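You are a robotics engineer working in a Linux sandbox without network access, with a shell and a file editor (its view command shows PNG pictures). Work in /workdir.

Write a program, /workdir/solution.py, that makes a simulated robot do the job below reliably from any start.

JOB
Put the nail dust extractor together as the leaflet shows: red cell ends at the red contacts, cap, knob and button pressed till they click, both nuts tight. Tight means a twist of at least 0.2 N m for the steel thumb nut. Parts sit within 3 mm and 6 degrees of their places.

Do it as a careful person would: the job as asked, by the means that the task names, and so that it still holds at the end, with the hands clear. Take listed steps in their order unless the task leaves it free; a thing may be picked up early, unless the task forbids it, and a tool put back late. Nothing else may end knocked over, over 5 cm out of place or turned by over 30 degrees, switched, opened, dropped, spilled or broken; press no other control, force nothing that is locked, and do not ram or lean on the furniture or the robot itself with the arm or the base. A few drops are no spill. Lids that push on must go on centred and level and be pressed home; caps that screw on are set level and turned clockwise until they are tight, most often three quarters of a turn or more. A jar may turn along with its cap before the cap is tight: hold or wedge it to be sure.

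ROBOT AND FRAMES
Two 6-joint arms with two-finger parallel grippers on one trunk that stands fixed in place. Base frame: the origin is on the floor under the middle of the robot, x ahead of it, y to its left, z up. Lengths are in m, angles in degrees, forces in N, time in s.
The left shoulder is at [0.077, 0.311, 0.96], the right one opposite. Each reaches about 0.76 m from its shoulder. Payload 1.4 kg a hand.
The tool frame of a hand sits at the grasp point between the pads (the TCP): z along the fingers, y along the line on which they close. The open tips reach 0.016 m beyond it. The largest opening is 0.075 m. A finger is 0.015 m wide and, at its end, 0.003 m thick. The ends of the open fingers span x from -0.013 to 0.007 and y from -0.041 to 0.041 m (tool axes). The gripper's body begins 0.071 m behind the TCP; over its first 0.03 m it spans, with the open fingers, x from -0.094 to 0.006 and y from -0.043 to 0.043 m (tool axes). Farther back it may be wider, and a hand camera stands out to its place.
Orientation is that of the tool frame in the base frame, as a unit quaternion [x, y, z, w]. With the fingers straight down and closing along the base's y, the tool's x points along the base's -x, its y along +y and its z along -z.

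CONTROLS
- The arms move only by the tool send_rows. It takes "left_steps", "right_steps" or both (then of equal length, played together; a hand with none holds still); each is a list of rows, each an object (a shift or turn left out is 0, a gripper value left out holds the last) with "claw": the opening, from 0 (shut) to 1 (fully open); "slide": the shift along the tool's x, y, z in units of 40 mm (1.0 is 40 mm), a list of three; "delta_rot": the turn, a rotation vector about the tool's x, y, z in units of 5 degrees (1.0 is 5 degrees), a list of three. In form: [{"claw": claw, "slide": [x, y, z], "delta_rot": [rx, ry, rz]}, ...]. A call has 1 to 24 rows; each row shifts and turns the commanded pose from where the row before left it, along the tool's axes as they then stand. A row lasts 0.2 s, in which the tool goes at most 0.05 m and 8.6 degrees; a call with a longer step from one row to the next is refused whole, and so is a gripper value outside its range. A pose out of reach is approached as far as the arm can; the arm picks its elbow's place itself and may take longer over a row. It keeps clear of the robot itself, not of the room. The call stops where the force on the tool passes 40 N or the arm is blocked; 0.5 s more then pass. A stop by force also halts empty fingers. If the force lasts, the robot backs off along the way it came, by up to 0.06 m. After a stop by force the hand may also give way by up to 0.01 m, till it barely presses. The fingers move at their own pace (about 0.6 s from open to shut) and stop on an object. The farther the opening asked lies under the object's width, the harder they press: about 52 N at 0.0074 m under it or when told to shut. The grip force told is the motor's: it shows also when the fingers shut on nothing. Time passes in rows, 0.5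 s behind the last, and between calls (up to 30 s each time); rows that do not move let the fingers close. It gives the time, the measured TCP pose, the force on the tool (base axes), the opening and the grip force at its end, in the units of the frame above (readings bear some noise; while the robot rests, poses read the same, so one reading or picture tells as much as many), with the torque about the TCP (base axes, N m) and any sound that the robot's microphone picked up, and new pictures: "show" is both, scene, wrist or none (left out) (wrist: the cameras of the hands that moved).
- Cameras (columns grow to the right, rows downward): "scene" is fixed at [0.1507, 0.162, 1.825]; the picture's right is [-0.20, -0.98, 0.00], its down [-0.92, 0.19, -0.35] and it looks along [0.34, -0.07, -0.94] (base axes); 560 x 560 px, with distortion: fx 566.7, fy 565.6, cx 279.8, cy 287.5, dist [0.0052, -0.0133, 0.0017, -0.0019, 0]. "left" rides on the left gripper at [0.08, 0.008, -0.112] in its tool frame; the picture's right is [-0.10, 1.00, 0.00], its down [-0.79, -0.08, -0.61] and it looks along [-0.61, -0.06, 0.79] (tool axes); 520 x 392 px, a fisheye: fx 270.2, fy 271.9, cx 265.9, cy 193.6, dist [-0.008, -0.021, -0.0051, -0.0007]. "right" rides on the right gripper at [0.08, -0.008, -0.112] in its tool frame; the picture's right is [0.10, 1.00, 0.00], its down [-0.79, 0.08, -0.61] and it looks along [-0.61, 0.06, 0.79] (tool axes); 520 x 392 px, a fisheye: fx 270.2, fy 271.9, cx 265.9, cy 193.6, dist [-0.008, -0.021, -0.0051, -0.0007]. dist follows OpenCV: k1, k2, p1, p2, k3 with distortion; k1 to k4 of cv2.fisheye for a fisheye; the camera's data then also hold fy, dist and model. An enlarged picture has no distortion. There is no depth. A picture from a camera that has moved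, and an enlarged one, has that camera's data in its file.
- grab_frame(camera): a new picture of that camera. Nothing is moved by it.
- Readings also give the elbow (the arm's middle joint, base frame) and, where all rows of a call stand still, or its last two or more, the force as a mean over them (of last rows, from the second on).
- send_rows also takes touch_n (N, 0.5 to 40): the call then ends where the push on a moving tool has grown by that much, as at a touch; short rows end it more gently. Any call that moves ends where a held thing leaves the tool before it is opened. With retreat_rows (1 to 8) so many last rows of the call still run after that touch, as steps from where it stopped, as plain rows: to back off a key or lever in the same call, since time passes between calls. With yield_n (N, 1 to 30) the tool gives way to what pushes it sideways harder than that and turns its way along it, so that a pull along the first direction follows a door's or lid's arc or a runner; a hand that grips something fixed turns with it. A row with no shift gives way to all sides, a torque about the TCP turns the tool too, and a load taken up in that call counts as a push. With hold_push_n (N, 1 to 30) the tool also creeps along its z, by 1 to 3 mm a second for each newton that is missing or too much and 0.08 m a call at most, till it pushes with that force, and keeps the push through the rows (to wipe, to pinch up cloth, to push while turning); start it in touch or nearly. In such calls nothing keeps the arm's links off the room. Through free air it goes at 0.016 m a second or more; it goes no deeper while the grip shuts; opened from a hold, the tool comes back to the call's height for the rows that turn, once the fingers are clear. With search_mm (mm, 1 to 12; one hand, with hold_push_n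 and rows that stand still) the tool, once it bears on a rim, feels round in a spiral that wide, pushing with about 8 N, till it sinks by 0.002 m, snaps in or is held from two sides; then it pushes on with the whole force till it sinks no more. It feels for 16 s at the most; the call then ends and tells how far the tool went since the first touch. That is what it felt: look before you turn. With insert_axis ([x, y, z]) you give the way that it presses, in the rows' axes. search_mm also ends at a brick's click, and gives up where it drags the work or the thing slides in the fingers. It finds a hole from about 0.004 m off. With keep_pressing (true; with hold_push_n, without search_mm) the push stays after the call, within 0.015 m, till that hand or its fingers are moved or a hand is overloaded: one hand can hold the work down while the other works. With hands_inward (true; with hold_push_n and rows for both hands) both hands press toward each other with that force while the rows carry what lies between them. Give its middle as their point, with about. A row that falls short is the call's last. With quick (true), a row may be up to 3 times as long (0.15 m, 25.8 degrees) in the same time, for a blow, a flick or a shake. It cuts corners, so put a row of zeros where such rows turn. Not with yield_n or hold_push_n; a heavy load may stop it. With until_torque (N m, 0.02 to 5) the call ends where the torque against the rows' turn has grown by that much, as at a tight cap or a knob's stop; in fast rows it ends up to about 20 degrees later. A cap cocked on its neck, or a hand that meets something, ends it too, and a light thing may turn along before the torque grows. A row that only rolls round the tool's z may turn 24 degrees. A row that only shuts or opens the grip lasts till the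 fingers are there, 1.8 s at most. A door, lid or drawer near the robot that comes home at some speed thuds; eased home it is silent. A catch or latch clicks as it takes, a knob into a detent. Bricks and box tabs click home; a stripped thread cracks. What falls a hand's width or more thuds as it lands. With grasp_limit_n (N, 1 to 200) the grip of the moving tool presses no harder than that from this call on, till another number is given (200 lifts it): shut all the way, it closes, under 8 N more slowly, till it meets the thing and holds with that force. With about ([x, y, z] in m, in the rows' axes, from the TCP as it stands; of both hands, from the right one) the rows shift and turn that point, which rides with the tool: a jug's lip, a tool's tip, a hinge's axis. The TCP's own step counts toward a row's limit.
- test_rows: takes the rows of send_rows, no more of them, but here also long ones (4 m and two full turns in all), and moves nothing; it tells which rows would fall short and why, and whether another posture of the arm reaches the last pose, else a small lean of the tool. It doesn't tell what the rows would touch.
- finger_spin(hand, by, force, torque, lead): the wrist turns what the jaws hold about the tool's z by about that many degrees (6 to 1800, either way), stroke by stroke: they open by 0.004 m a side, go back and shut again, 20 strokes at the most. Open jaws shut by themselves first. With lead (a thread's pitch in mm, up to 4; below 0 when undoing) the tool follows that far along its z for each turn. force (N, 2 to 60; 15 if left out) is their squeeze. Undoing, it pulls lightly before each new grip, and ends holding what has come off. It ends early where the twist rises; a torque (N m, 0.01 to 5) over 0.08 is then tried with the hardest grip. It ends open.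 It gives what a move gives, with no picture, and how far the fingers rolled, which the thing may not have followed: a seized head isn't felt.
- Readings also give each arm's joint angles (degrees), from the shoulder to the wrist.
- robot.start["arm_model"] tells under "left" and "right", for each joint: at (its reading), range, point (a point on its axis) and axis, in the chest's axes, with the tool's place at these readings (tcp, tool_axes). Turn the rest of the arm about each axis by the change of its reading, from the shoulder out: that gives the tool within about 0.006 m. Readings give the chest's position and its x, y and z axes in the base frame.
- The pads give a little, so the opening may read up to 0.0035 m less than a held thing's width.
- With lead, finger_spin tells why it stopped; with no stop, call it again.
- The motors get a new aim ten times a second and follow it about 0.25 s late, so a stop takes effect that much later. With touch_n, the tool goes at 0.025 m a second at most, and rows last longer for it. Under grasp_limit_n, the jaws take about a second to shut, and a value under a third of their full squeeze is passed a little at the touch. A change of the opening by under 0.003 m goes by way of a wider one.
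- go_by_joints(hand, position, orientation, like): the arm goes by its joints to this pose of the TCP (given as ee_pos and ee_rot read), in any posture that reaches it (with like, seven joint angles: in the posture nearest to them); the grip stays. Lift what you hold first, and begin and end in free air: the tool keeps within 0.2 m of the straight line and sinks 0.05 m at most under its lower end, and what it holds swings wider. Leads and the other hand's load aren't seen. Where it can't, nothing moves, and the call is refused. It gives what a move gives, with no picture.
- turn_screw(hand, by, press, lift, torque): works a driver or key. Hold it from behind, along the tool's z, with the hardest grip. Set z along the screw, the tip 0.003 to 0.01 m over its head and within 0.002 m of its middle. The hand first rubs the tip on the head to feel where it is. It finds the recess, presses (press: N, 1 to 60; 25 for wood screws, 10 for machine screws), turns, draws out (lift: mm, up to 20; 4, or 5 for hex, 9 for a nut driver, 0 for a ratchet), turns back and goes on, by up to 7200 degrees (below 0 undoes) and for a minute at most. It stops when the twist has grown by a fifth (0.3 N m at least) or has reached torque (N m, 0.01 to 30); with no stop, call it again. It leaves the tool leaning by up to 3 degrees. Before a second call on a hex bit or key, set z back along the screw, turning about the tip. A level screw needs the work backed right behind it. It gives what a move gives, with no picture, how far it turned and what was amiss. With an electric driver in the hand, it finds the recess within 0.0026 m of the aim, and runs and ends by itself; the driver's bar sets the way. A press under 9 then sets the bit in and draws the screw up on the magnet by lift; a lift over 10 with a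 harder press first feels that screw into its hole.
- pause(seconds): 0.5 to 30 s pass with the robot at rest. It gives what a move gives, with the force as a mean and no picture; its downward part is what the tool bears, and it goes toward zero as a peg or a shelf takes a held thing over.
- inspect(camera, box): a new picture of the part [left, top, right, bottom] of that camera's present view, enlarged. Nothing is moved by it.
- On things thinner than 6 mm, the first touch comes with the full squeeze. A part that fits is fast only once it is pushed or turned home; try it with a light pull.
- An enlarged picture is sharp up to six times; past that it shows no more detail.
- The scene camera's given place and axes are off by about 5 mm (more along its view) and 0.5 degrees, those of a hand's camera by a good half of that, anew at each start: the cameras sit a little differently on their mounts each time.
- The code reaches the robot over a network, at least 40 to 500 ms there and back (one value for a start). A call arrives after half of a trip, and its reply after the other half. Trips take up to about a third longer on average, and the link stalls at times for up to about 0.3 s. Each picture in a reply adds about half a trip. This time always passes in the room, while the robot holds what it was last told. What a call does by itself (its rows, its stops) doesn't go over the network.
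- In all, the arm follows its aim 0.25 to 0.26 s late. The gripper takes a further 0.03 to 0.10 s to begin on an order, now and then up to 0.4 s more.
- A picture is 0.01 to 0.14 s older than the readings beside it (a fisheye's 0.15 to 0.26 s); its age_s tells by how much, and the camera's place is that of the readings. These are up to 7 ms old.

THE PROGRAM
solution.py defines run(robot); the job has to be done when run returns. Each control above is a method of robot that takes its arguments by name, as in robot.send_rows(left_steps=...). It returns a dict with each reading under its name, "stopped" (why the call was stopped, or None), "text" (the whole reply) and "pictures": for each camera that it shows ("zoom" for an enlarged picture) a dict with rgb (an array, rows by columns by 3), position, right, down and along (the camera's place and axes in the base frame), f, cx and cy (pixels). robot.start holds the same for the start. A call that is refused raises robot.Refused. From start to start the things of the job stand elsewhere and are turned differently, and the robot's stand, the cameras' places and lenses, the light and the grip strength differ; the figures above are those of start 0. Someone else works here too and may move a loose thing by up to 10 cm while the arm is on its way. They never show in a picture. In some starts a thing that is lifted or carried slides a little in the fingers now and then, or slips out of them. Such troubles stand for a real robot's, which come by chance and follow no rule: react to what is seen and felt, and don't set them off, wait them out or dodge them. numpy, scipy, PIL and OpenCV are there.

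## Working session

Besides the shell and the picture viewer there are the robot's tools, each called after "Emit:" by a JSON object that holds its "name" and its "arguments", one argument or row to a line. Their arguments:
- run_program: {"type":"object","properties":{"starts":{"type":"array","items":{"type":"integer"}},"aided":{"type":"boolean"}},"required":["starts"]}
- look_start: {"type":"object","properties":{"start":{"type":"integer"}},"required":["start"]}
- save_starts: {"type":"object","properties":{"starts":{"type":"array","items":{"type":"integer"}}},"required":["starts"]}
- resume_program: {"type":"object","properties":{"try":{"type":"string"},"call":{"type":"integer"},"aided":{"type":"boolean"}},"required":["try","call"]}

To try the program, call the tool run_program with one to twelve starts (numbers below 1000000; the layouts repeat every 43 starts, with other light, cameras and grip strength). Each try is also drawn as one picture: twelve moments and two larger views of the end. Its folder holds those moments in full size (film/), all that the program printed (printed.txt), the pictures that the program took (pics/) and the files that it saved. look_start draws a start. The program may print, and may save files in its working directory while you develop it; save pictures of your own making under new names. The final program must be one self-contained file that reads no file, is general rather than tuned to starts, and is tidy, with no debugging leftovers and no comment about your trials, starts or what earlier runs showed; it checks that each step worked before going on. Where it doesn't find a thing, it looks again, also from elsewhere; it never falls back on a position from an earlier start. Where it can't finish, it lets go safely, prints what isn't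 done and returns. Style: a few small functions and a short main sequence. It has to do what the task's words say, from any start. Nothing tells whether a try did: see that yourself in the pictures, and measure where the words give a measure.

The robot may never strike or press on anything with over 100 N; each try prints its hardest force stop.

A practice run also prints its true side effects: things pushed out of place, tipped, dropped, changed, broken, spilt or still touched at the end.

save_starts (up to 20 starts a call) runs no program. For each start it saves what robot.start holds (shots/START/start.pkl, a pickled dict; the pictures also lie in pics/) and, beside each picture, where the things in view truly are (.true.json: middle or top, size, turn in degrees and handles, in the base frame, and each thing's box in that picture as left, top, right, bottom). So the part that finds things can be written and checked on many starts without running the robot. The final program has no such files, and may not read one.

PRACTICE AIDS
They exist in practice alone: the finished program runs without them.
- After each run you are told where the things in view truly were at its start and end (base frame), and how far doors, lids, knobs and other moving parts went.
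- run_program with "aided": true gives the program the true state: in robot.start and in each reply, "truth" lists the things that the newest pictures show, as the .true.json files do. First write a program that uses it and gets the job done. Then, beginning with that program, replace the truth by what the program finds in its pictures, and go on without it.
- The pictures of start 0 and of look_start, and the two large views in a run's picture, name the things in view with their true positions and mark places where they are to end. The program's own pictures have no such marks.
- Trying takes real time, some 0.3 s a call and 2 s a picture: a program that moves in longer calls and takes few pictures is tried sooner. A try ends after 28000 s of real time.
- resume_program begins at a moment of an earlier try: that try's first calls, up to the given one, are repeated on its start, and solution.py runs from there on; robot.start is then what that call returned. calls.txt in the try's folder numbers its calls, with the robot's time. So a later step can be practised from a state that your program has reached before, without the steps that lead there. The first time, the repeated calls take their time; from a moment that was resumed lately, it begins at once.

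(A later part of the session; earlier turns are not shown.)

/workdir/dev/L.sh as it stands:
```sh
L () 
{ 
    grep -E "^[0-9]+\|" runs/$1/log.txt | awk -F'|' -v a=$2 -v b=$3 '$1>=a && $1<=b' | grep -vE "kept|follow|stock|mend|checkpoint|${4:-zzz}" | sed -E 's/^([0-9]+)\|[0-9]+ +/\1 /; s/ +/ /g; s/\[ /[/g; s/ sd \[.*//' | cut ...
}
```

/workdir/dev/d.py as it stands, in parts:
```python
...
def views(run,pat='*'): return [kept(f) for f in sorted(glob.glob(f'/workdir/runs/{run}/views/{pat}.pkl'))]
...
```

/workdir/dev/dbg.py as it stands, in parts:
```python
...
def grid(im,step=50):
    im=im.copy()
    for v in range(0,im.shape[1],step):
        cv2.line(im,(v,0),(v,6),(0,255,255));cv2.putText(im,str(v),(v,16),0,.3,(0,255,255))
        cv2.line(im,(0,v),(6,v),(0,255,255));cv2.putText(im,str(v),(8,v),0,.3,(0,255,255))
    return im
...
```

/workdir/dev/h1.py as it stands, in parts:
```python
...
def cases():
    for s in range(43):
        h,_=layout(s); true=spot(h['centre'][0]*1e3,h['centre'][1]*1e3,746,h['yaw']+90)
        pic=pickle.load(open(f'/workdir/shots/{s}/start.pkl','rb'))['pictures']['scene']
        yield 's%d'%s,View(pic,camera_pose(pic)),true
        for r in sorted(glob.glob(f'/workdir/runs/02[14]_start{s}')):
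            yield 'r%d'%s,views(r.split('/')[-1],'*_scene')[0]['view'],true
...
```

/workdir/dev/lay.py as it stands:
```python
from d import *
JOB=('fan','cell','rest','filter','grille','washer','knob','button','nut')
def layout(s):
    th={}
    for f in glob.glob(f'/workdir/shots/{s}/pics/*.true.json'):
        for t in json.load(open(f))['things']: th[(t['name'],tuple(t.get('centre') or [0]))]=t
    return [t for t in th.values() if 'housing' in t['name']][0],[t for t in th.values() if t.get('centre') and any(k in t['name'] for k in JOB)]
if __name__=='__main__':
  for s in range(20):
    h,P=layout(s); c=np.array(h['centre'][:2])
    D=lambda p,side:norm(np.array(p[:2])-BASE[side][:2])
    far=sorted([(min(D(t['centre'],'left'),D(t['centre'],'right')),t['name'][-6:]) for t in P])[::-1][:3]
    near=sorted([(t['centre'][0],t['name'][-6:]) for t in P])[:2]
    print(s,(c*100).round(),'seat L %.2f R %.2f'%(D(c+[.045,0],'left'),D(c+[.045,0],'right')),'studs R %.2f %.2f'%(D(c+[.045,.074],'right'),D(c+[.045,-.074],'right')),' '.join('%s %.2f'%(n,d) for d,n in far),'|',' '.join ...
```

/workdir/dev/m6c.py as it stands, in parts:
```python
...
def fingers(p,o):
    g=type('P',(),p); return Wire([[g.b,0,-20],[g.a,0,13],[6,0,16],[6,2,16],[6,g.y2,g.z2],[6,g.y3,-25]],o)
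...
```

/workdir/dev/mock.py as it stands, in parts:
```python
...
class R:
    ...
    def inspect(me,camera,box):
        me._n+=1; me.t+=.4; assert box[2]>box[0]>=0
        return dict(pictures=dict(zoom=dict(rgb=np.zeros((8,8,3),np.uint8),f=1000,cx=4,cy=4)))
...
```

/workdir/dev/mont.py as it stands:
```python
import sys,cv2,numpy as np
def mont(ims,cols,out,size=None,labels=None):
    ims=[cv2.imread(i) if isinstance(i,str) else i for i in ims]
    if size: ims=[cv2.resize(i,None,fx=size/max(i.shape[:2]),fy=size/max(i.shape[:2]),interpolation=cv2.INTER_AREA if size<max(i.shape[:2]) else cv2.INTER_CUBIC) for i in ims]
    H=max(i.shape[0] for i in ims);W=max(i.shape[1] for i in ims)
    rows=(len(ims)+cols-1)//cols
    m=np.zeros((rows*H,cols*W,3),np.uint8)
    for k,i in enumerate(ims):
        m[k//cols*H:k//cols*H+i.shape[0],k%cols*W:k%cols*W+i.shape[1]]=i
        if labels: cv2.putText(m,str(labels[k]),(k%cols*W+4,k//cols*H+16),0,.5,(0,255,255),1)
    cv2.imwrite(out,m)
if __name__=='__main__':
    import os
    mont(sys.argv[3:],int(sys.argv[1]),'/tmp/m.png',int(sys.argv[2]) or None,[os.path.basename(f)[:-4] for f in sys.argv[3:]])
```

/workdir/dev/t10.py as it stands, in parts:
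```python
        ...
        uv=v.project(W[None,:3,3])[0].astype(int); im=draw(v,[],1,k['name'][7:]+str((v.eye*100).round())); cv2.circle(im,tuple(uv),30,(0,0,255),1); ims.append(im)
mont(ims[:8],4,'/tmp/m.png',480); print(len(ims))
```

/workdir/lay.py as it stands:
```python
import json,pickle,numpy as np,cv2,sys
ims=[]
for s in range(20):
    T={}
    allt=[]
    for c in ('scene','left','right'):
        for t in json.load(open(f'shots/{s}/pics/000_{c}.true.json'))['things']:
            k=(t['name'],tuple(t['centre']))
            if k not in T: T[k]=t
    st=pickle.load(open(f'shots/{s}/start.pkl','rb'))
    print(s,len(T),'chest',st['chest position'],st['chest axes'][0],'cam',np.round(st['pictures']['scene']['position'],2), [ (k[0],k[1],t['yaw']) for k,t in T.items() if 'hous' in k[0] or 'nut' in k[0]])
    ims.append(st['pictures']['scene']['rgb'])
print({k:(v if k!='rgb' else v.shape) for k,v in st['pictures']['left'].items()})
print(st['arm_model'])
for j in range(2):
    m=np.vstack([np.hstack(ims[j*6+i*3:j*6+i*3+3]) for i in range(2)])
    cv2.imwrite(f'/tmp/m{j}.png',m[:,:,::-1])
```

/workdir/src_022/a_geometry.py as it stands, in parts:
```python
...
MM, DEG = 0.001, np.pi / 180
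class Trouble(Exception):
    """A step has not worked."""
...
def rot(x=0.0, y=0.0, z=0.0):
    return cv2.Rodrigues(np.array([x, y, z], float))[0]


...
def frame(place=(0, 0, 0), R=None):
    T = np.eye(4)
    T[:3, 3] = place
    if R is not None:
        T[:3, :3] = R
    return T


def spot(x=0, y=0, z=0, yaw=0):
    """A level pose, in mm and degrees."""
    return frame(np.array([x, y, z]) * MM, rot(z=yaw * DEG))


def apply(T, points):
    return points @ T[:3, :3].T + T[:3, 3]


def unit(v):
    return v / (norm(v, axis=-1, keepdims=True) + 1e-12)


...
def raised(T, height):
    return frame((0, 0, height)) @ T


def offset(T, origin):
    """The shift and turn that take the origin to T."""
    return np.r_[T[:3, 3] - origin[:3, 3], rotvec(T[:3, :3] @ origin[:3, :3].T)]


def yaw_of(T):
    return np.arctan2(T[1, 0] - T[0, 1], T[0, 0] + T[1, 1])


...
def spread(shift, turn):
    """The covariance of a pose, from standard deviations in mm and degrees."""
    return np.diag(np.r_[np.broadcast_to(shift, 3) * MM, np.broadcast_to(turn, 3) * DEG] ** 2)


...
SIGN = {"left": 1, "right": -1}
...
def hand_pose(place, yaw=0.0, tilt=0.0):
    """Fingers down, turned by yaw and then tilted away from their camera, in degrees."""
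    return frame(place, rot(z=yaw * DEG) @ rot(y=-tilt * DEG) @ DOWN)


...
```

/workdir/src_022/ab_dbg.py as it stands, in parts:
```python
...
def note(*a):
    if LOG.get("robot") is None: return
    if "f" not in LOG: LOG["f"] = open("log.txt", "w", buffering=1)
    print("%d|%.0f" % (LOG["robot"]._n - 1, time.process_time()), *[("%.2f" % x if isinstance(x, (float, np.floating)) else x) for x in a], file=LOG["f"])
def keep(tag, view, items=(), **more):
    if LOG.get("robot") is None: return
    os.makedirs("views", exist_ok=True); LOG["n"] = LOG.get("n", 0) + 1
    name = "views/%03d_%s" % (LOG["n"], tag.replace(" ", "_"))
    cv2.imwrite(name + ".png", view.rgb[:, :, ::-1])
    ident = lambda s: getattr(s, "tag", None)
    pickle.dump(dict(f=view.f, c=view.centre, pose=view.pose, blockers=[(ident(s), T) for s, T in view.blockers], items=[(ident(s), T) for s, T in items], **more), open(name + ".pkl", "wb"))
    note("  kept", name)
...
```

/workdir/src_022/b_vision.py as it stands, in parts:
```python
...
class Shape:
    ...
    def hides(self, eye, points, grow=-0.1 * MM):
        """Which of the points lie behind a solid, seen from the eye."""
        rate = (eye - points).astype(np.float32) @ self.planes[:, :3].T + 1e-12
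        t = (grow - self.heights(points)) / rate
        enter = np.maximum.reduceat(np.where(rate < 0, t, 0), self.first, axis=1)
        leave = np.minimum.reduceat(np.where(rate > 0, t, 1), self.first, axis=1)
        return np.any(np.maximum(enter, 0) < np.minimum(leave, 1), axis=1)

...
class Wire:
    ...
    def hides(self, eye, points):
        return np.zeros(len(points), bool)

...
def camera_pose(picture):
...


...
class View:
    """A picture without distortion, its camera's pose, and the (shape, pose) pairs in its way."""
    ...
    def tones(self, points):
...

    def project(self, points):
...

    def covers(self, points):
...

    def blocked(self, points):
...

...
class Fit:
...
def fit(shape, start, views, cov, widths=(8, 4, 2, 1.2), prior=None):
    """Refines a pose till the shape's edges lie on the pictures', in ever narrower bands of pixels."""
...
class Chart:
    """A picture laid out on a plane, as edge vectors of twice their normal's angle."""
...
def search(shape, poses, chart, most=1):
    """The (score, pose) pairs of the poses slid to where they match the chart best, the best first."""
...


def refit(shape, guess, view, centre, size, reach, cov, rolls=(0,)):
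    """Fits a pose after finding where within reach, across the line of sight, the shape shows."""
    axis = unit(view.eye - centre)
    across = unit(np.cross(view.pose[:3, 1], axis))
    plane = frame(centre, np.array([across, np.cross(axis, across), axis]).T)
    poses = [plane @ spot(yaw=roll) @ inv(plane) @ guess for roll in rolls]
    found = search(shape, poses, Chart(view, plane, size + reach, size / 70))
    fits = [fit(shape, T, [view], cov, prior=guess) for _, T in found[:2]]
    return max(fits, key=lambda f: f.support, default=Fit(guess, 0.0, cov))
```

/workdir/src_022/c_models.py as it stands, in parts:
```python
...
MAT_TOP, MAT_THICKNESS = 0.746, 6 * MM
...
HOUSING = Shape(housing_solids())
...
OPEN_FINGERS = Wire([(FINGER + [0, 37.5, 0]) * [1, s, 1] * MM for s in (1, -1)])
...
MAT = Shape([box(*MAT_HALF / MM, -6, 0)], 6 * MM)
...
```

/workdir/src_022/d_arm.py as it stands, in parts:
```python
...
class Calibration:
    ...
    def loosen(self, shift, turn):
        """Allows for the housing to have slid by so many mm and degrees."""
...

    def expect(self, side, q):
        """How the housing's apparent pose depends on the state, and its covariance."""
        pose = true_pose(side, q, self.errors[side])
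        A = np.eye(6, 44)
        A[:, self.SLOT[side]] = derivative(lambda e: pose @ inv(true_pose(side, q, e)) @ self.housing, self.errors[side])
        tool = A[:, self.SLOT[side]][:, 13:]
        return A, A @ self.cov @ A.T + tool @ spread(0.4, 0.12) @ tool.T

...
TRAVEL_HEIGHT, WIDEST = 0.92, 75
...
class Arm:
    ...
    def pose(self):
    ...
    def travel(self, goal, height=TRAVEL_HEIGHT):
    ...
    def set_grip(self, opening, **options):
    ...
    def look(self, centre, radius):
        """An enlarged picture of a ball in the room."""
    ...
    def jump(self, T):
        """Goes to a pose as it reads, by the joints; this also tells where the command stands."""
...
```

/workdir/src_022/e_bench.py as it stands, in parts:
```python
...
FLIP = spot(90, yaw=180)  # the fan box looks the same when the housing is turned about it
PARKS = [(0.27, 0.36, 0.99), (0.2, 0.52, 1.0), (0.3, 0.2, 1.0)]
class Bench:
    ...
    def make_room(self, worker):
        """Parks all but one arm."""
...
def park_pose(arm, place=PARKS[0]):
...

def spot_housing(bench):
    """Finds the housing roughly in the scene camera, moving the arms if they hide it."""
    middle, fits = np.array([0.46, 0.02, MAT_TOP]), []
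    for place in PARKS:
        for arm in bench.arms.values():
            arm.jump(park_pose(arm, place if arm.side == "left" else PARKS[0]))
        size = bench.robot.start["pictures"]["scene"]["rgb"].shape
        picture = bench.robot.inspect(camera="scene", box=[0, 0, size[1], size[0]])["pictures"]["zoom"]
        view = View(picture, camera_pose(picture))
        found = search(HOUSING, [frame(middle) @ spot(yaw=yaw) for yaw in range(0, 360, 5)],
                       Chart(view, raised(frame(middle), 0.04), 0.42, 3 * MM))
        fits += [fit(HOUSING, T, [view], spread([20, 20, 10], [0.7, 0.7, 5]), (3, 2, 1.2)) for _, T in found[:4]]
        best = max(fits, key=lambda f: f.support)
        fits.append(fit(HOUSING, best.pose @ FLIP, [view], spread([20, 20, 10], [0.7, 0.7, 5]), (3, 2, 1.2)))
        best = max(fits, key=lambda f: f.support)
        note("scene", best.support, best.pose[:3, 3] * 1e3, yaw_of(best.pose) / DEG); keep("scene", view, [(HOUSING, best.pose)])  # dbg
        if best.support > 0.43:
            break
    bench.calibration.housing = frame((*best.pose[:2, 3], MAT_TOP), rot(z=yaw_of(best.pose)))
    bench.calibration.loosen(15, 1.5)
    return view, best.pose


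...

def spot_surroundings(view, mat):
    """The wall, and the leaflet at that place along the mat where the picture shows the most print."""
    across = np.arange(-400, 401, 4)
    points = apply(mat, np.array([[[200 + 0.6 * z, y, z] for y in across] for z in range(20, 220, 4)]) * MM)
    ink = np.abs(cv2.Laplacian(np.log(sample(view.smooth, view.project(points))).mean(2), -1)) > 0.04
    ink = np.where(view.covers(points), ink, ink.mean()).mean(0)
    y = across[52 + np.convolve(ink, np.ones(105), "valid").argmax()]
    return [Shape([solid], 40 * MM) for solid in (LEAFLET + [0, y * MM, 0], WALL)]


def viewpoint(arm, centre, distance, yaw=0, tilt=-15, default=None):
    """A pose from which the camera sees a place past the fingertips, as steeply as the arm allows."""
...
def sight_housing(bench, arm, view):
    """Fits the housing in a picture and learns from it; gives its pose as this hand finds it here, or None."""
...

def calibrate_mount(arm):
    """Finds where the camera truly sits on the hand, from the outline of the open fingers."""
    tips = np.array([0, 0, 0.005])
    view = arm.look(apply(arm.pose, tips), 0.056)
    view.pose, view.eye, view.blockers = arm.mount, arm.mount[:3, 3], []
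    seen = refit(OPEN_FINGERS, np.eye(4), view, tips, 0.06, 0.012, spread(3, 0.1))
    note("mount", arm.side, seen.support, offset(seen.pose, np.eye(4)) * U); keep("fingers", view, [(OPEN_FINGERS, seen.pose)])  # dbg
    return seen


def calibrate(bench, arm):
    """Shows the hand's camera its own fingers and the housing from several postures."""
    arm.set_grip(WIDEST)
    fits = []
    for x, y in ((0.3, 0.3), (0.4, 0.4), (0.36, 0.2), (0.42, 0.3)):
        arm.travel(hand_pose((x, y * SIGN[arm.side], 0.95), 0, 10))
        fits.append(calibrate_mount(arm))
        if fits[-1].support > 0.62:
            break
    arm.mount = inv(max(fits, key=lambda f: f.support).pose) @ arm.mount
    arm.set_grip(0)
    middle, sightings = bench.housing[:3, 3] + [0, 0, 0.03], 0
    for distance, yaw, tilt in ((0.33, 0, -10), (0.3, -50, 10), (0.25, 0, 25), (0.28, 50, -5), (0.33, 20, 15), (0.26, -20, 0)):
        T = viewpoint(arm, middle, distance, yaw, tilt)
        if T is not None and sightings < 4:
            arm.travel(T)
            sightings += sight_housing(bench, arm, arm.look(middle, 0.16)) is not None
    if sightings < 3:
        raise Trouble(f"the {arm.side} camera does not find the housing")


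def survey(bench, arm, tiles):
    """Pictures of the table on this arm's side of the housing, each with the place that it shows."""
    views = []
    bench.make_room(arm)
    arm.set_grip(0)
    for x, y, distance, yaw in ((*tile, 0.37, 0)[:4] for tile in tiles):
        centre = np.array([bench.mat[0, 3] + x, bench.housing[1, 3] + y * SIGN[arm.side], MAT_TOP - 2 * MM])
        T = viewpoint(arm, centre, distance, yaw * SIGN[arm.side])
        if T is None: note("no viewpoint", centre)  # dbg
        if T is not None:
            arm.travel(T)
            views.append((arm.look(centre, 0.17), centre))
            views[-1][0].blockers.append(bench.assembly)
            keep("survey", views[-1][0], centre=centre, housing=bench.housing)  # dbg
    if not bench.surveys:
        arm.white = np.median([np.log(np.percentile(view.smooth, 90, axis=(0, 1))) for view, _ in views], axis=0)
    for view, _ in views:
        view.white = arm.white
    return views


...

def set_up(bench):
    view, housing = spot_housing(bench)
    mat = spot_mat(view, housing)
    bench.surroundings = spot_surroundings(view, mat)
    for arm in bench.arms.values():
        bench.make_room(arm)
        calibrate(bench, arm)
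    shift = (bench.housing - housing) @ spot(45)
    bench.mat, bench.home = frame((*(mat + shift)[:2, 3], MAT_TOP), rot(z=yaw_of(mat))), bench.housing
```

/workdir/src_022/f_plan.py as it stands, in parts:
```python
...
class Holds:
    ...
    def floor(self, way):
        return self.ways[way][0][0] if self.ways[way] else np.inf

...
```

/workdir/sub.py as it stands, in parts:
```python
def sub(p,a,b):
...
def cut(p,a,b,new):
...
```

```bash
cd /workdir/dev; export OPENBLAS_NUM_THREADS=1; cat > h2.py <<'E'
from h1 import *
def green(view, points):
    return np.mean(view.tones(points) @ [-1, 1, 0] > 0.12) if len(points) else 0
inside=np.array(list(product(range(-105,106,15),range(-75,76,15),[10])))*MM
around=np.array([p for p in product(range(-130,131,10),range(-100,101,10),[0]) if abs(p[0])==130 or abs(p[1])==100])*MM
def stands_out(view,T):
    ring=around[~HOUSING.hides(apply(inv(T),view.eye),around,3*MM)]
    return green(view,apply(T,ring))-2*green(view,apply(T,inside))
def find_housing(view,middle):
    found=[]
    for x,y in product((-0.07,0.07),(-0.12,0,0.12)):
        anchor=frame(middle+[x,y,0])
        found+=search(HOUSING,[anchor@spot(yaw=yaw) for yaw in range(0,360,5)],Chart(view,raised(anchor,0.04),0.3,3*MM),2)[:60]
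    found=sorted(found,key=lambda p:-p[0]-0.15*stands_out(view,p[1]))
    starts=[]
    for _,T in found:
        if len(starts)<5 and all(norm(offset(T,S)*[1,1,0,0,0,.15])>.03 for S in starts): starts.append(T)
    fits=[fit(HOUSING,T@turn,[view],spread([20,20,10],[.7,.7,5]),(5,3,2,1.2)) for T in starts for turn in (np.eye(4),FLIP)]
    for f in fits: f.s=f.support; f.support+=0.3*stands_out(view,f.pose)
    return sorted(fits,key=lambda f:-f.support)
if __name__=='__main__':
  middle=np.array([0.46,0.02,MAT_TOP])
  for i,(n,view,true) in enumerate(cases()):
    if i%2!=int(sys.argv[1]): continue
    t0=time.time(); fs=find_housing(view,middle); b=fs[0]
    e=offset(b.pose,true)*U; t=fit(HOUSING,true,[view],spread([20,20,10],[.7,.7,5]),(6,3,2,1.2))
    wrong=[f.support for f in fs if norm(offset(f.pose,true)*[1,1,0,0,0,.15])>.04]
    print(n,'BAD' if norm(e[:2])>30 or abs(e[5])>4 else '','%.2f(%.2f) true %.2f+%.2f wrong %.2f'%(b.support,b.s,t.support,stands_out(view,t.pose),max(wrong+[0])),e[[0,1,2,5]].round(),'%.1fs'%(time.time()-t0),flush=True)
E
(timeout 500 python h2.py 0 > /tmp/m1.txt & timeout 500 python h2.py 1 > /tmp/m2.txt; wait); cat /tmp/m1.txt /tmp/m2.txt | awk '{split($0,a,/[( ]+/)} /BAD/ || $2+0<0.72 || ($2+0)-$6<0.1' | sort | cut -c1-100; cat /tmp/m1.txt /tmp/m2.txt | wc -l
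```

```text
r10  0.52(0.37) true 0.37+0.49 wrong 0.35 [14. 20. -4.  0.] 7.4s
r19 BAD 0.75(0.47) true 0.62+0.96 wrong 0.57 [-11. -12.  -3.   4.] 5.8s
r2  0.64(0.46) true 0.46+0.60 wrong 0.48 [7. 6. 0. 0.] 7.6s
r20 BAD 0.85(0.57) true 0.60+0.96 wrong 0.54 [  4. -31.  13.   1.] 7.2s
r26  0.52(0.34) true 0.34+0.63 wrong 0.47 [ 9.  4. -5.  2.] 8.9s
r29 BAD 0.44(0.33) true 0.60+1.00 wrong 0.44 [ 65. -50.  -2.  87.] 7.2s
r32 BAD 0.62(0.39) true 0.59+1.00 wrong 0.62 [-21.  28.  11.  90.] 6.1s
r5 BAD 0.31(0.33) true 0.28+0.34 wrong 0.31 [-217. -231.    3.   99.] 7.3s
s10 BAD 0.43(0.30) true 0.28+0.65 wrong 0.43 [ 121. -191.   -0.  -10.] 7.4s
s11 BAD 0.42(0.35) true 0.35+0.10 wrong 0.42 [ 81. -13.   2. 162.] 7.5s
s14  0.49(0.26) true 0.25+0.80 wrong 0.45 [-7. -0.  1.  0.] 7.9s
s15  0.65(0.46) true 0.46+0.63 wrong 0.51 [-17.   2.  -9.   1.] 7.6s
s20 BAD 0.75(0.48) true 0.59+0.98 wrong 0.57 [  5. -38.  11.   4.] 6.8s
s23  0.59(0.39) true 0.39+0.65 wrong 0.48 [ 8. 10.  5.  0.] 7.6s
s25  0.60(0.40) true 0.40+0.66 wrong 0.49 [-0. -1. -1.  3.] 7.1s
s28 BAD 0.41(0.29) true 0.59+0.63 wrong 0.41 [ 15. -72.   1.  91.] 5.6s
s29 BAD 0.50(0.25) true 0.59+1.00 wrong 0.50 [-23. -44.  -0.  94.] 7.5s
s32 BAD 0.59(0.42) true 0.59+1.00 wrong 0.59 [-18.  24.  10.  92.] 5.6s
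s36  0.40(0.27) true 0.26+0.46 wrong 0.33 [-4.  5. -3.  2.] 8.1s
s37  0.64(0.44) true 0.44+0.68 wrong 0.50 [-8. -5. -0. -0.] 7.6s
67
```

```bash
cd /workdir/dev; export OPENBLAS_NUM_THREADS=1; python - <<'E'
s=open('h2.py').read()
a=s.index("    for x,y in product((-0.07"); b=s.index("    found=sorted")
s=s[:a]+'''    for x,y in product((380,460,540),(-80,20,120)):
        anchor=spot(x,y,MAT_TOP/MM)
        for score,T in search(HOUSING,[anchor@spot(yaw=yaw) for yaw in range(0,360,6)],Chart(view,facing(view,anchor[:3,3]),0.26,3*MM))[:20]:
            ray=T[:3,3]-view.eye
            found.append((score,frame(view.eye+ray*(MAT_TOP-view.eye[2])/ray[2],T[:3,:3])))
'''+s[b:]
s=s.replace("def find_housing",'''def facing(view, centre):
    axis = unit(view.eye - centre)
    across = unit(np.cross(view.pose[:3, 1], axis))
    return frame(centre, np.array([across, np.cross(axis, across), axis]).T)
def find_housing''').replace("norm(e[:2])>30 or abs(e[5])>4","norm(e[:2])>50 or abs(e[5])>7")
open('h2.py','w').write(s)
E
(timeout 500 python h2.py 0 > /tmp/m1.txt & timeout 500 python h2.py 1 > /tmp/m2.txt; wait); cat /tmp/m1.txt /tmp/m2.txt | awk '/BAD/ || $2+0<0.72 || ($2+0)-$6<0.1' | sort | cut -c1-100; cat /tmp/m1.txt /tmp/m2.txt | wc -l
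```

```text
r10  0.52(0.37) true 0.37+0.49 wrong 0.37 [14. 20. -4.  0.] 6.9s
r2  0.64(0.46) true 0.46+0.60 wrong 0.48 [7. 6. 0. 0.] 10.1s
r26  0.52(0.33) true 0.34+0.63 wrong 0.42 [ 9.  5. -5.  2.] 11.5s
r5 BAD 0.38(0.38) true 0.28+0.34 wrong 0.38 [ 254. -160.   -2.  124.] 8.9s
s10 BAD 0.46(0.33) true 0.28+0.65 wrong 0.46 [ 109. -199.   -1.   -1.] 6.5s
s11 BAD 0.42(0.35) true 0.35+0.10 wrong 0.42 [  1.  16.   5. -17.] 7.4s
s14  0.50(0.26) true 0.25+0.80 wrong 0.44 [-6. -0.  0.  0.] 6.8s
s15  0.65(0.46) true 0.46+0.63 wrong 0.50 [-17.   2.  -9.   1.] 7.1s
s23  0.60(0.40) true 0.39+0.65 wrong 0.42 [ 9. 11.  2. -0.] 9.4s
s25  0.60(0.40) true 0.40+0.66 wrong 0.49 [-0. -1. -2.  2.] 10.4s
s36  0.41(0.27) true 0.26+0.46 wrong 0.34 [-5.  5. -3.  1.] 13.0s
s37  0.64(0.44) true 0.44+0.68 wrong 0.50 [-8. -5. -1. -0.] 7.6s
67
```

```bash
cd /workdir; cat > /tmp/e.py <<'E'
from sub import sub, cut
cut('b_vision.py','def refit(',None,'''def facing(view, centre):
    """The plane through a place that lies across the line of sight."""
    axis = unit(view.eye - centre)
    across = unit(np.cross(view.pose[:3, 1], axis))
    return frame(centre, np.array([across, np.cross(axis, across), axis]).T)


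def refit(shape, guess, view, centre, size, reach, cov, rolls=(0,)):
    """Fits a pose after finding where within reach, across the line of sight, the shape shows."""
    plane = facing(view, centre)
    poses = [plane @ spot(yaw=roll) @ inv(plane) @ guess for roll in rolls]
    found = search(shape, poses, Chart(view, plane, size + reach, size / 70))
    fits = [fit(shape, T, [view], cov, prior=guess) for _, T in found[:2]]
    return max(fits, key=lambda f: f.support, default=Fit(guess, 0.0, cov))
''')
cut('e_bench.py','def spot_housing','def spot_surroundings','''def grid(x, y, spacing, z=0):
    """Points over a rectangle with these half sides."""
    return np.array(list(product(range(-x, x + 1, spacing), range(-y, y + 1, spacing), [z]))) * MM


def green(view, points):
    """The share of the points at which the picture shows the mat's colour."""
    return np.mean(view.tones(points) @ [-1, 1, 0] > 0.12)


def stands_out(view, T):
    """Grows as the mat shows round a housing at T, and not through it."""
    ring = grid(130, 100, 10)
    ring = ring[np.any(np.abs(ring[:, :2]) > [0.125, 0.095], axis=1) & ~HOUSING.hides(apply(inv(T), view.eye), ring, 3 * MM)]
    return green(view, apply(T, ring)) - 2 * green(view, apply(T, grid(105, 75, 15, 10)))


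def find_housing(view):
    """The likeliest pose of the housing anywhere in front of the robot, with its score."""
    found, starts = [], []
    for anchor in (spot(x, y, MAT_TOP / MM) for x, y in product((380, 460, 540), (-80, 20, 120))):
        chart = Chart(view, facing(view, anchor[:3, 3]), 0.26, 3 * MM)
        for score, T in search(HOUSING, [anchor @ spot(yaw=yaw) for yaw in range(0, 360, 6)], chart)[:20]:
            ray = T[:3, 3] - view.eye
            found.append((score, frame(view.eye + ray * (MAT_TOP - view.eye[2]) / ray[2], T[:3, :3])))
    for _, T in sorted(found, key=lambda pair: -pair[0] - 0.15 * stands_out(view, pair[1])):
        if len(starts) < 5 and all(norm(offset(T, other) * [1, 1, 0, 0, 0, 0.15]) > 0.03 for other in starts):
            starts.append(T)
    fits = [fit(HOUSING, P, [view], spread([20, 20, 10], [0.7, 0.7, 5]), (5, 3, 2, 1.2)) for T in starts for P in (T, T @ FLIP)]
    return max(((seen.support + 0.3 * stands_out(view, seen.pose), seen.pose) for seen in fits), key=lambda pair: pair[0])


def spot_housing(bench):
    """Finds the housing roughly in the scene camera, moving the arms if they hide it."""
    sightings, size = [], bench.robot.start["pictures"]["scene"]["rgb"].shape
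    for place in PARKS:
        for arm in bench.arms.values():
            arm.jump(park_pose(arm, place if arm.side == "left" else PARKS[0]))
        picture = bench.robot.inspect(camera="scene", box=[0, 0, size[1], size[0]])["pictures"]["zoom"]
        view = View(picture, camera_pose(picture))
        sightings.append((*find_housing(view), view))
        note("scene", sightings[-1][0], sightings[-1][1][:3, 3] * 1e3, yaw_of(sightings[-1][1]) / DEG); keep("scene", view, [(HOUSING, sightings[-1][1])])  # dbg
        if sightings[-1][0] > 0.7:
            break
    return max(sightings, key=lambda sighting: sighting[0])[1:]


def spot_mat(view, housing):
    """Finds the green mat under the housing."""
    middle = frame(housing[:3, 3])
    found = search(MAT, [middle @ spot(yaw=yaw) for yaw in range(-2, 3)], Chart(view, middle, 0.56, 4 * MM), 8)
    _, T = max(found, key=lambda pair: pair[0] + green(view, apply(pair[1], grid(140, 380, 10))))
    seen = fit(MAT, T, [view], spread([10, 10, 0.5], [0.3, 0.3, 1]), (3, 2, 1.2))
    note("mat", seen.support, seen.pose[:3, 3] * 1e3, yaw_of(seen.pose) / DEG); keep("mat", view, [(MAT, seen.pose)])  # dbg
    return seen.pose


''')
cut('e_bench.py','def calibrate_mount','def survey','''def calibrate_mount(arm):
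    """Finds where the camera truly sits on the hand, from the outline of the open fingers."""
    fits, tips = [], np.array([0, 0, 0.005])
    arm.set_grip(WIDEST)
    for x, y in ((0.3, 0.3), (0.4, 0.4), (0.36, 0.2), (0.42, 0.3)):
        arm.travel(hand_pose((x, y * SIGN[arm.side], 0.95), 0, 10))
        view = arm.look(apply(arm.pose, tips), 0.056)
        view.pose, view.eye, view.blockers = arm.mount, arm.mount[:3, 3], []
        fits.append(refit(OPEN_FINGERS, np.eye(4), view, tips, 0.06, 0.012, spread(3, 0.1)))
        note("mount", arm.side, fits[-1].support, offset(fits[-1].pose, np.eye(4)) * U); keep("fingers", view, [(OPEN_FINGERS, fits[-1].pose)])  # dbg
        if fits[-1].support > 0.62:
            break
    arm.mount = inv(max(fits, key=lambda f: f.support).pose) @ arm.mount
    arm.set_grip(0)


def calibrate(bench, arm):
    """Shows the housing to the hand's camera from several postures; False if it isn't seen."""
    middle, sightings = bench.housing[:3, 3] + [0, 0, 0.03], 0
    for distance, yaw, tilt in ((0.33, 0, -10), (0.3, -50, 10), (0.25, 0, 25), (0.28, 50, -5), (0.33, 20, 15), (0.26, -20, 0)):
        T = viewpoint(arm, middle, distance, yaw, tilt)
        if T is not None and sightings < 4:
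            arm.travel(T)
            sightings += sight_housing(bench, arm, arm.look(middle, 0.16)) is not None
    return sightings >= 3


def seek_housing(bench, arm):
    """Looks for the housing with a hand's camera, and calibrates the arm on it."""
    for x, y in (0.45, 0.03), (0.5, 0.1 * SIGN[arm.side]), (0.4, -0.05 * SIGN[arm.side]):
        centre = np.array([x, y, MAT_TOP])
        arm.travel(viewpoint(arm, centre, 0.4, default=park_pose(arm)))
        bench.calibration.expect_at(find_housing(arm.look(centre, 0.3))[1])
        if calibrate(bench, arm):
            return
    raise Trouble(f"the {arm.side} camera does not find the housing")


''')
cut('e_bench.py','def set_up',None,'''def set_up(bench):
    housing, view = spot_housing(bench)
    mat = spot_mat(view, housing)
    bench.surroundings = spot_surroundings(view, mat)
    bench.calibration.expect_at(housing)
    for arm in bench.arms.values():
        bench.make_room(arm)
        calibrate_mount(arm)
        if not calibrate(bench, arm):
            seek_housing(bench, arm)
    shift = ((bench.housing - housing) @ spot(45))[:2, 3]  # the scene camera's error
    place = mat[:2, 3] + shift * (norm(shift) < 0.07)
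    bench.mat, bench.home = frame((*place, MAT_TOP), rot(z=yaw_of(mat))), bench.housing
''')
sub('d_arm.py','''    def expect(self, side, q):''','''    def expect_at(self, T):
        """Takes a rough pose for that of the housing."""
        self.housing = frame((*T[:2, 3], MAT_TOP), rot(z=yaw_of(T)))
        self.loosen(20, 2.5)

    def expect(self, side, q):''')
sub('f_plan.py','''        return self.ways[way][0][0] if self.ways[way] else np.inf''','''        return self.ways[way][0][0] if self.ways.get(way) else np.inf''')
E
PYTHONPATH=. python /tmp/e.py; python build.py; cd dev; export OPENBLAS_NUM_THREADS=1; python - <<'E'
from d import *
from lay import layout
for r in ('024_start32','024_start20','024_start22','024_start31','024_start23','024_start29'):
    s=int(r[9:]); h,_=layout(s); true=spot(h['centre'][0]*1e3,h['centre'][1]*1e3,746,h['yaw']+90)
    for k in views(r,'*_housing')[:1]+views(r,'*_survey')[:1]:
        t0=time.time(); sc,T=find_housing(k['view']); print(k['name'],'%.2f'%sc,offset(T,true)*U,'%.0fs'%(time.time()-t0))
E
```

```text
2151 lines
start32 006_housing 0.27 [131.44  39.46 -24.34   0.27  -0.29   1.3 ] 8s
start20 004_housing 0.90 [ 0.92  1.51  1.08  0.5   0.16 -1.41] 9s
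start20 013_survey 0.86 [ 2.9  -5.6   1.06 -0.19  0.19 -0.5 ] 12s
start22 004_housing 0.89 [-10.52  15.77  -5.21   1.31   3.15   0.15] 8s
start22 014_survey 0.96 [14.72 -3.13  0.43  0.03  0.15 -0.33] 11s
start31 004_housing 0.89 [ -1.52 -25.02   9.06  -2.63  -0.75  -0.37] 9s
start31 013_survey 0.35 [83.34 23.4  -2.14 -0.03  0.01 17.85] 10s
start23 004_housing 0.92 [-9.86 -5.84 -0.48 -1.68  2.05 -1.43] 9s
start23 013_survey 0.84 [4.78 5.54 3.13 0.02 0.55 0.16] 9s
start29 004_housing 0.96 [ 15.46 -13.87   6.93  -1.32  -3.17   1.55] 9s
start29 013_survey 0.88 [-3.07  6.64  0.26 -0.32  0.42  1.15] 11s
```

```bash
cd /workdir; export OPENBLAS_NUM_THREADS=1; . dev/L.sh; grep -E "stock|=====|plan " runs/024_start21/log.txt | cut -c1-420 | tail -8; cd dev; python - <<'E'
from d import *
ims=[]
for k in views('024_start21','*_survey'):
    v=k['view']; p=np.array([[.195,.056,.748]])
    if v.covers(p)[0]:
        uv=v.project(p)[0]; im=v.rgb[:,:,::-1].copy(); cv2.circle(im,tuple(uv.astype(int)),25,(255,0,255),1); cv2.putText(im,k['name']+' blocked %d'%v.blocked(p)[0],(4,16),0,.55,(0,255,255),1); ims.append(im)
mont(ims[:6],3,'/tmp/m.png',500)
E
```

```text
321|60 ===== button
321|62 plan button left seat cost 5.58 tilt 15.00 17 41 33 [-46.  31. 125.  29. -14.  43.] [-51.  52.  79.  67.   2.  -9.]
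356|95 stock [('frame', [428.0, 186.0, 745.0], np.float64(0.67)), ('grille', [431.0, -247.0, 743.0], np.float64(0.71)), ('filter', [508.0, 330.0, 743.0], np.float64(0.73)), ('filter', [462.0, -410.0, 745.0], np.float64(0.56)), ('wrist rest', [351.0, -450.0, 745.0], np.float64(0.66)), ('button', [201.0, 50.0, 742.0], np.float64(0.54)), ('washer', [201.0, -178.0, 744.0], np.float64(0.75)), ('washer', [341.0, 327.0, 745
356|97 plan button left seat cost 5.33 tilt 10.00 17 41 33 [-51.  35. 116.  39.  -5.  51.] [-48.  47.  85.  60.  -1.   3.]
383|126 stock [('frame', [429.0, 184.0, 745.0], np.float64(0.67)), ('grille', [432.0, -246.0, 745.0], np.float64(0.72)), ('filter', [497.0, 328.0, 745.0], np.float64(0.73)), ('filter', [462.0, -411.0, 747.0], np.float64(0.56)), ('wrist rest', [353.0, -453.0, 743.0], np.float64(0.64)), ('button', [199.0, 58.0, 741.0], np.float64(0.61)), ('washer', [201.0, -169.0, 744.0], np.float64(0.74)), ('washer', [340.0, 328.0, 74
383|127 plan button left seat cost 5.70 tilt 15.00 17 41 33 [-43.  28. 131.  22. -16.  56.] [-51.  52.  79.  67.   2.  -9.]
418|156 stock [('frame', [428.0, 185.0, 744.0], np.float64(0.66)), ('grille', [431.0, -245.0, 746.0], np.float64(0.71)), ('filter', [507.0, 329.0, 744.0], np.float64(0.73)), ('wrist rest', [351.0, -451.0, 746.0], np.float64(0.66)), ('button', [202.0, 48.0, 743.0], np.float64(0.55)), ('washer', [200.0, -178.0, 744.0], np.float64(0.75)), ('washer', [340.0, 327.0, 745.0], np.float64(0.73)), ('nut', [306.0, -166.0, 745.0
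418|157 plan button left seat cost 5.34 tilt 0.00 17 41 33 [-60.  42. 104.  49.   6.  31.] [-48.  38.  99.  45.  -1.   3.]
```

View /tmp/m.png

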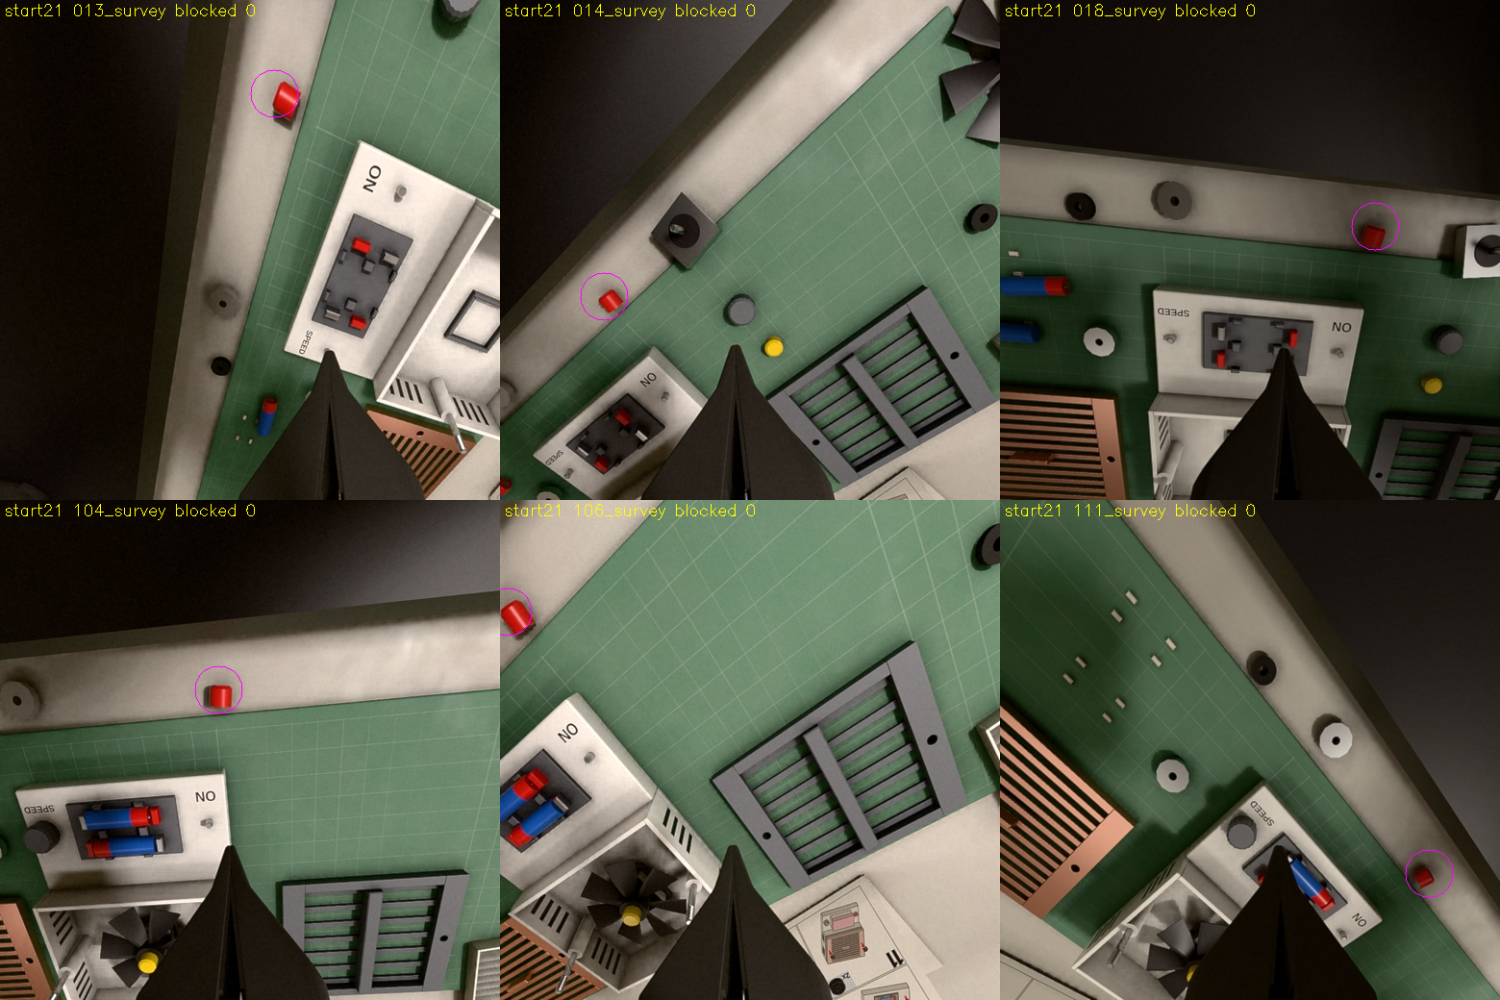

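```bash
cd /workdir; export OPENBLAS_NUM_THREADS=1; . dev/L.sh; W=150 L 024_start21 321 330 TRUTH; W=150 L 024_start21 356 362 TRUTH;  W=150 L 024_start21 383 390 TRUTH; ls runs/024_start21/ck runs/024_start31/ck; cat dev/t5.py | head -20; W=170 L 024_start31 640 800 'TRUTH|housing|sink| at |push|seat |guide|study|closed|settled'
```

```text
321 check_seat knob 0.58 [-0.13 -0.18 0.13 -0.01 -0.01 0. ] shown 0.97
321 check_seat knob 0.59 [-0.32 -0.39 0.75 -0.25 0.18 -0. ] shown 0.97
321 rise 0.96 0.58 0.59
321 ===== button
321 plan button left seat cost 5.58 tilt 15.00 17 41 33 [-46. 31. 125. 29. -14. 43.] [-51. 52. 79. 67. 2. -9.]
322 TEXT head pan, tilt: [-1.5, 64.9]
323 TEXT head pan, tilt: [-1.5, 64.9]
324 TEXT head pan, tilt: [-1.5, 64.9]
325 relocated button 0.59 [5.04 -1.41 7.75 -11.4 -82.32 10.97] z 749.70 tilt 89.03
326 TEXT head pan, tilt: [-1.5, 64.9]
327 TEXT head pan, tilt: [-1.5, 64.9]
329 TEXT head pan, tilt: [-1.5, 64.9]
356 mat refined [-0.4 -0.27 0. -0. -0. 0.21]
356 plan button left seat cost 5.33 tilt 10.00 17 41 33 [-51. 35. 116. 39. -5. 51.] [-48. 47. 85. 60. -1. 3.]
357 TEXT head pan, tilt: [-1.5, 64.9]
358 TEXT head pan, tilt: [-1.5, 64.9]
359 TEXT head pan, tilt: [-1.5, 64.9]
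360 relocated button 0.53 [5.48 5.4 9.36 -12.5 -86.76 -5.36] z 751.23 tilt 89.02
361 TEXT head pan, tilt: [-1.5, 64.9]
362 TEXT head pan, tilt: [-1.5, 64.9]
383 mat refined [-0.18 -0.74 0. 0. -0. 0.02]
383 plan button left seat cost 5.70 tilt 15.00 17 41 33 [-43. 28. 131. 22. -16. 56.] [-51. 52. 79. 67. 2. -9.]
384 TEXT head pan, tilt: [-1.5, 64.9]
385 TEXT head pan, tilt: [-1.5, 64.9]
386 TEXT head pan, tilt: [-1.5, 64.9]
387 relocated button 0.56 [6.7 -2.32 9.16 -11.23 -82.33 10.65] z 750.53 tilt 89.56
388 TEXT head pan, tilt: [-1.5, 64.9]
389 TEXT head pan, tilt: [-1.5, 64.9]
runs/024_start21/ck:
159.pkl
199.pkl
235.pkl
276.pkl
31.pkl
321.pkl
99.pkl

runs/024_start31/ck:
100.pkl
145.pkl
181.pkl
222.pkl
30.pkl
301.pkl
351.pkl
388.pkl
460.pkl
512.pkl
610.pkl
639.pkl
677.pkl
768.pkl
from d import *
import solution as S, re
from types import SimpleNamespace as NS
def ck(run,n):
    S.LOG['robot']=None
    class Uk2(S.Uk):
        def persistent_load(self,p): return None if p[0]=='robot' else super().persistent_load(p)
    return Uk2(open(f'/workdir/runs/{run}/ck/{n}.pkl','rb')).load()
if __name__=='__main__':
    d=ck('021_start0',601); b=d['bench']; step=d['step']
    tr={t['n']:t for t in traces('021_start0')}
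    plan=next_move(b,step); arm=plan.arm; arm.q=tr[620]['q']; held=inv(plan.hold)
    print(plan.cost,plan.way[1:], (arm.pose@held)[:3,3]*1e3, b.housing[:3,3]*1e3)
    seat=plan.put@held
    for q in arm.route(raised(seat,.059)@plan.hold,.92):
        T=arm.pose_at(q)@held; P=apply(T,GRILLE.shape.points)
        print((q/DEG).round(),(T[:3,3]*1e3).round(),'tilt %.0f low %.0f gap %.0f'%(tilt_of(T)/DEG,P[:,2].min()*1e3,b.shape.gap(apply(inv(b.housing),P))*1e3),'stud gap %.0f'%(1e3*GRILLE.shape.gap(apply(inv(T)@b.housing,b.shape.points))))
642 relocated grille 0.76 [-1.73 -0.24 0.32 -0.05 0.1 0.49] z 744.49 tilt 0.47
644 check_place grille 0.71 [-0.06 -0.49 -0.16 0.03 -0.26 -0.21] shown 0.93
647 check_place grille 0.70 [-0.29 0.13 -0.01 -0.26 -0.17 0.07] shown 0.90
677 rise 0.94 0.72 0.73
677 ===== washer
677 plan washer left rest cost 9.38 tilt 15.00 19 43 43 [-25. 21. 144. 27. -10. 23.] [-15. 63. 61. 68. -2. 0.]
682 relocated washer 0.65 [6.91 -7.73 1.54 0.92 0.12 -0.03] z 745.29 tilt 2.19
685 relocated washer 0.69 [-0.91 1.44 -2.14 -1.2 0.44 -0. ] z 743.15 tilt 1.28
687 check_place washer 0.00 [0. 0. 0. 0. 0. 0.] shown 0.00
690 check_place washer 0.00 [0. 0. 0. 0. 0. 0.] shown 0.00
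768 rise 2.05 0.71 0.74
768 ===== washer
768 plan washer right shove cost 15.31 tilt 0.00 0 0 0 [60. 44. 90. 46. 2. -2.] [55. 49. 82. 50. 2. 3.]
783 drive 3 12 [-0.01 0.05 0.23 -0.58 -0.92 -0.13] [-34.62 0.66 1.27]
784 drive 6 12 [-0.47 0.15 0.18 -1.65 -2.73 0.34] [-32.95 0.84 1.34]
785 drive 9 12 [-1.41 0.28 -0.18 -3.24 -5.37 1.05] [-31.36 0.68 1.2 ]
786 drive 12 12 [-2.56 0.28 -0.66 -5.58 -9.33 1.9 ] [-29.51 0.39 1.03]
787 drive 12 12 [-1.98 -0.04 0.27 -5.95 -10.23 1.71] [3.89 2.15 1.29]
788 drive 12 12 [-1.55 -0.31 1.14 -6.27 -10.77 1.55] [3.81 2.23 1.52]
789 drive 12 12 [-1.41 -0.57 1.97 -6.54 -10.66 1.37] [3.7 2.34 1.39]
790 drive 12 12 [-1.37 -0.74 2.61 -6.62 -10.31 1.24] [3.65 2.2 1.33]
791 drive 12 12 [-1.38 -0.76 3.01 -6.46 -9.83 1.07] [3.61 2.13 1.3 ]
792 drive 12 12 [-1.39 -0.53 2.93 -5.84 -9.33 0.94] [3.45 1.9 1.11]
799 relocated washer 0.57 [-3.5 1.99 0.22 0.41 0.03 -0.01] z 744.65 tilt 1.61
800 TEXT right hand out of reach, approached as far as the arm can: row 13 (row 13: the arm would meet the robot's body; short by 0.018 m and 0.0 degrees)
800 TROUBLE the right arm was stopped: out of reach
```

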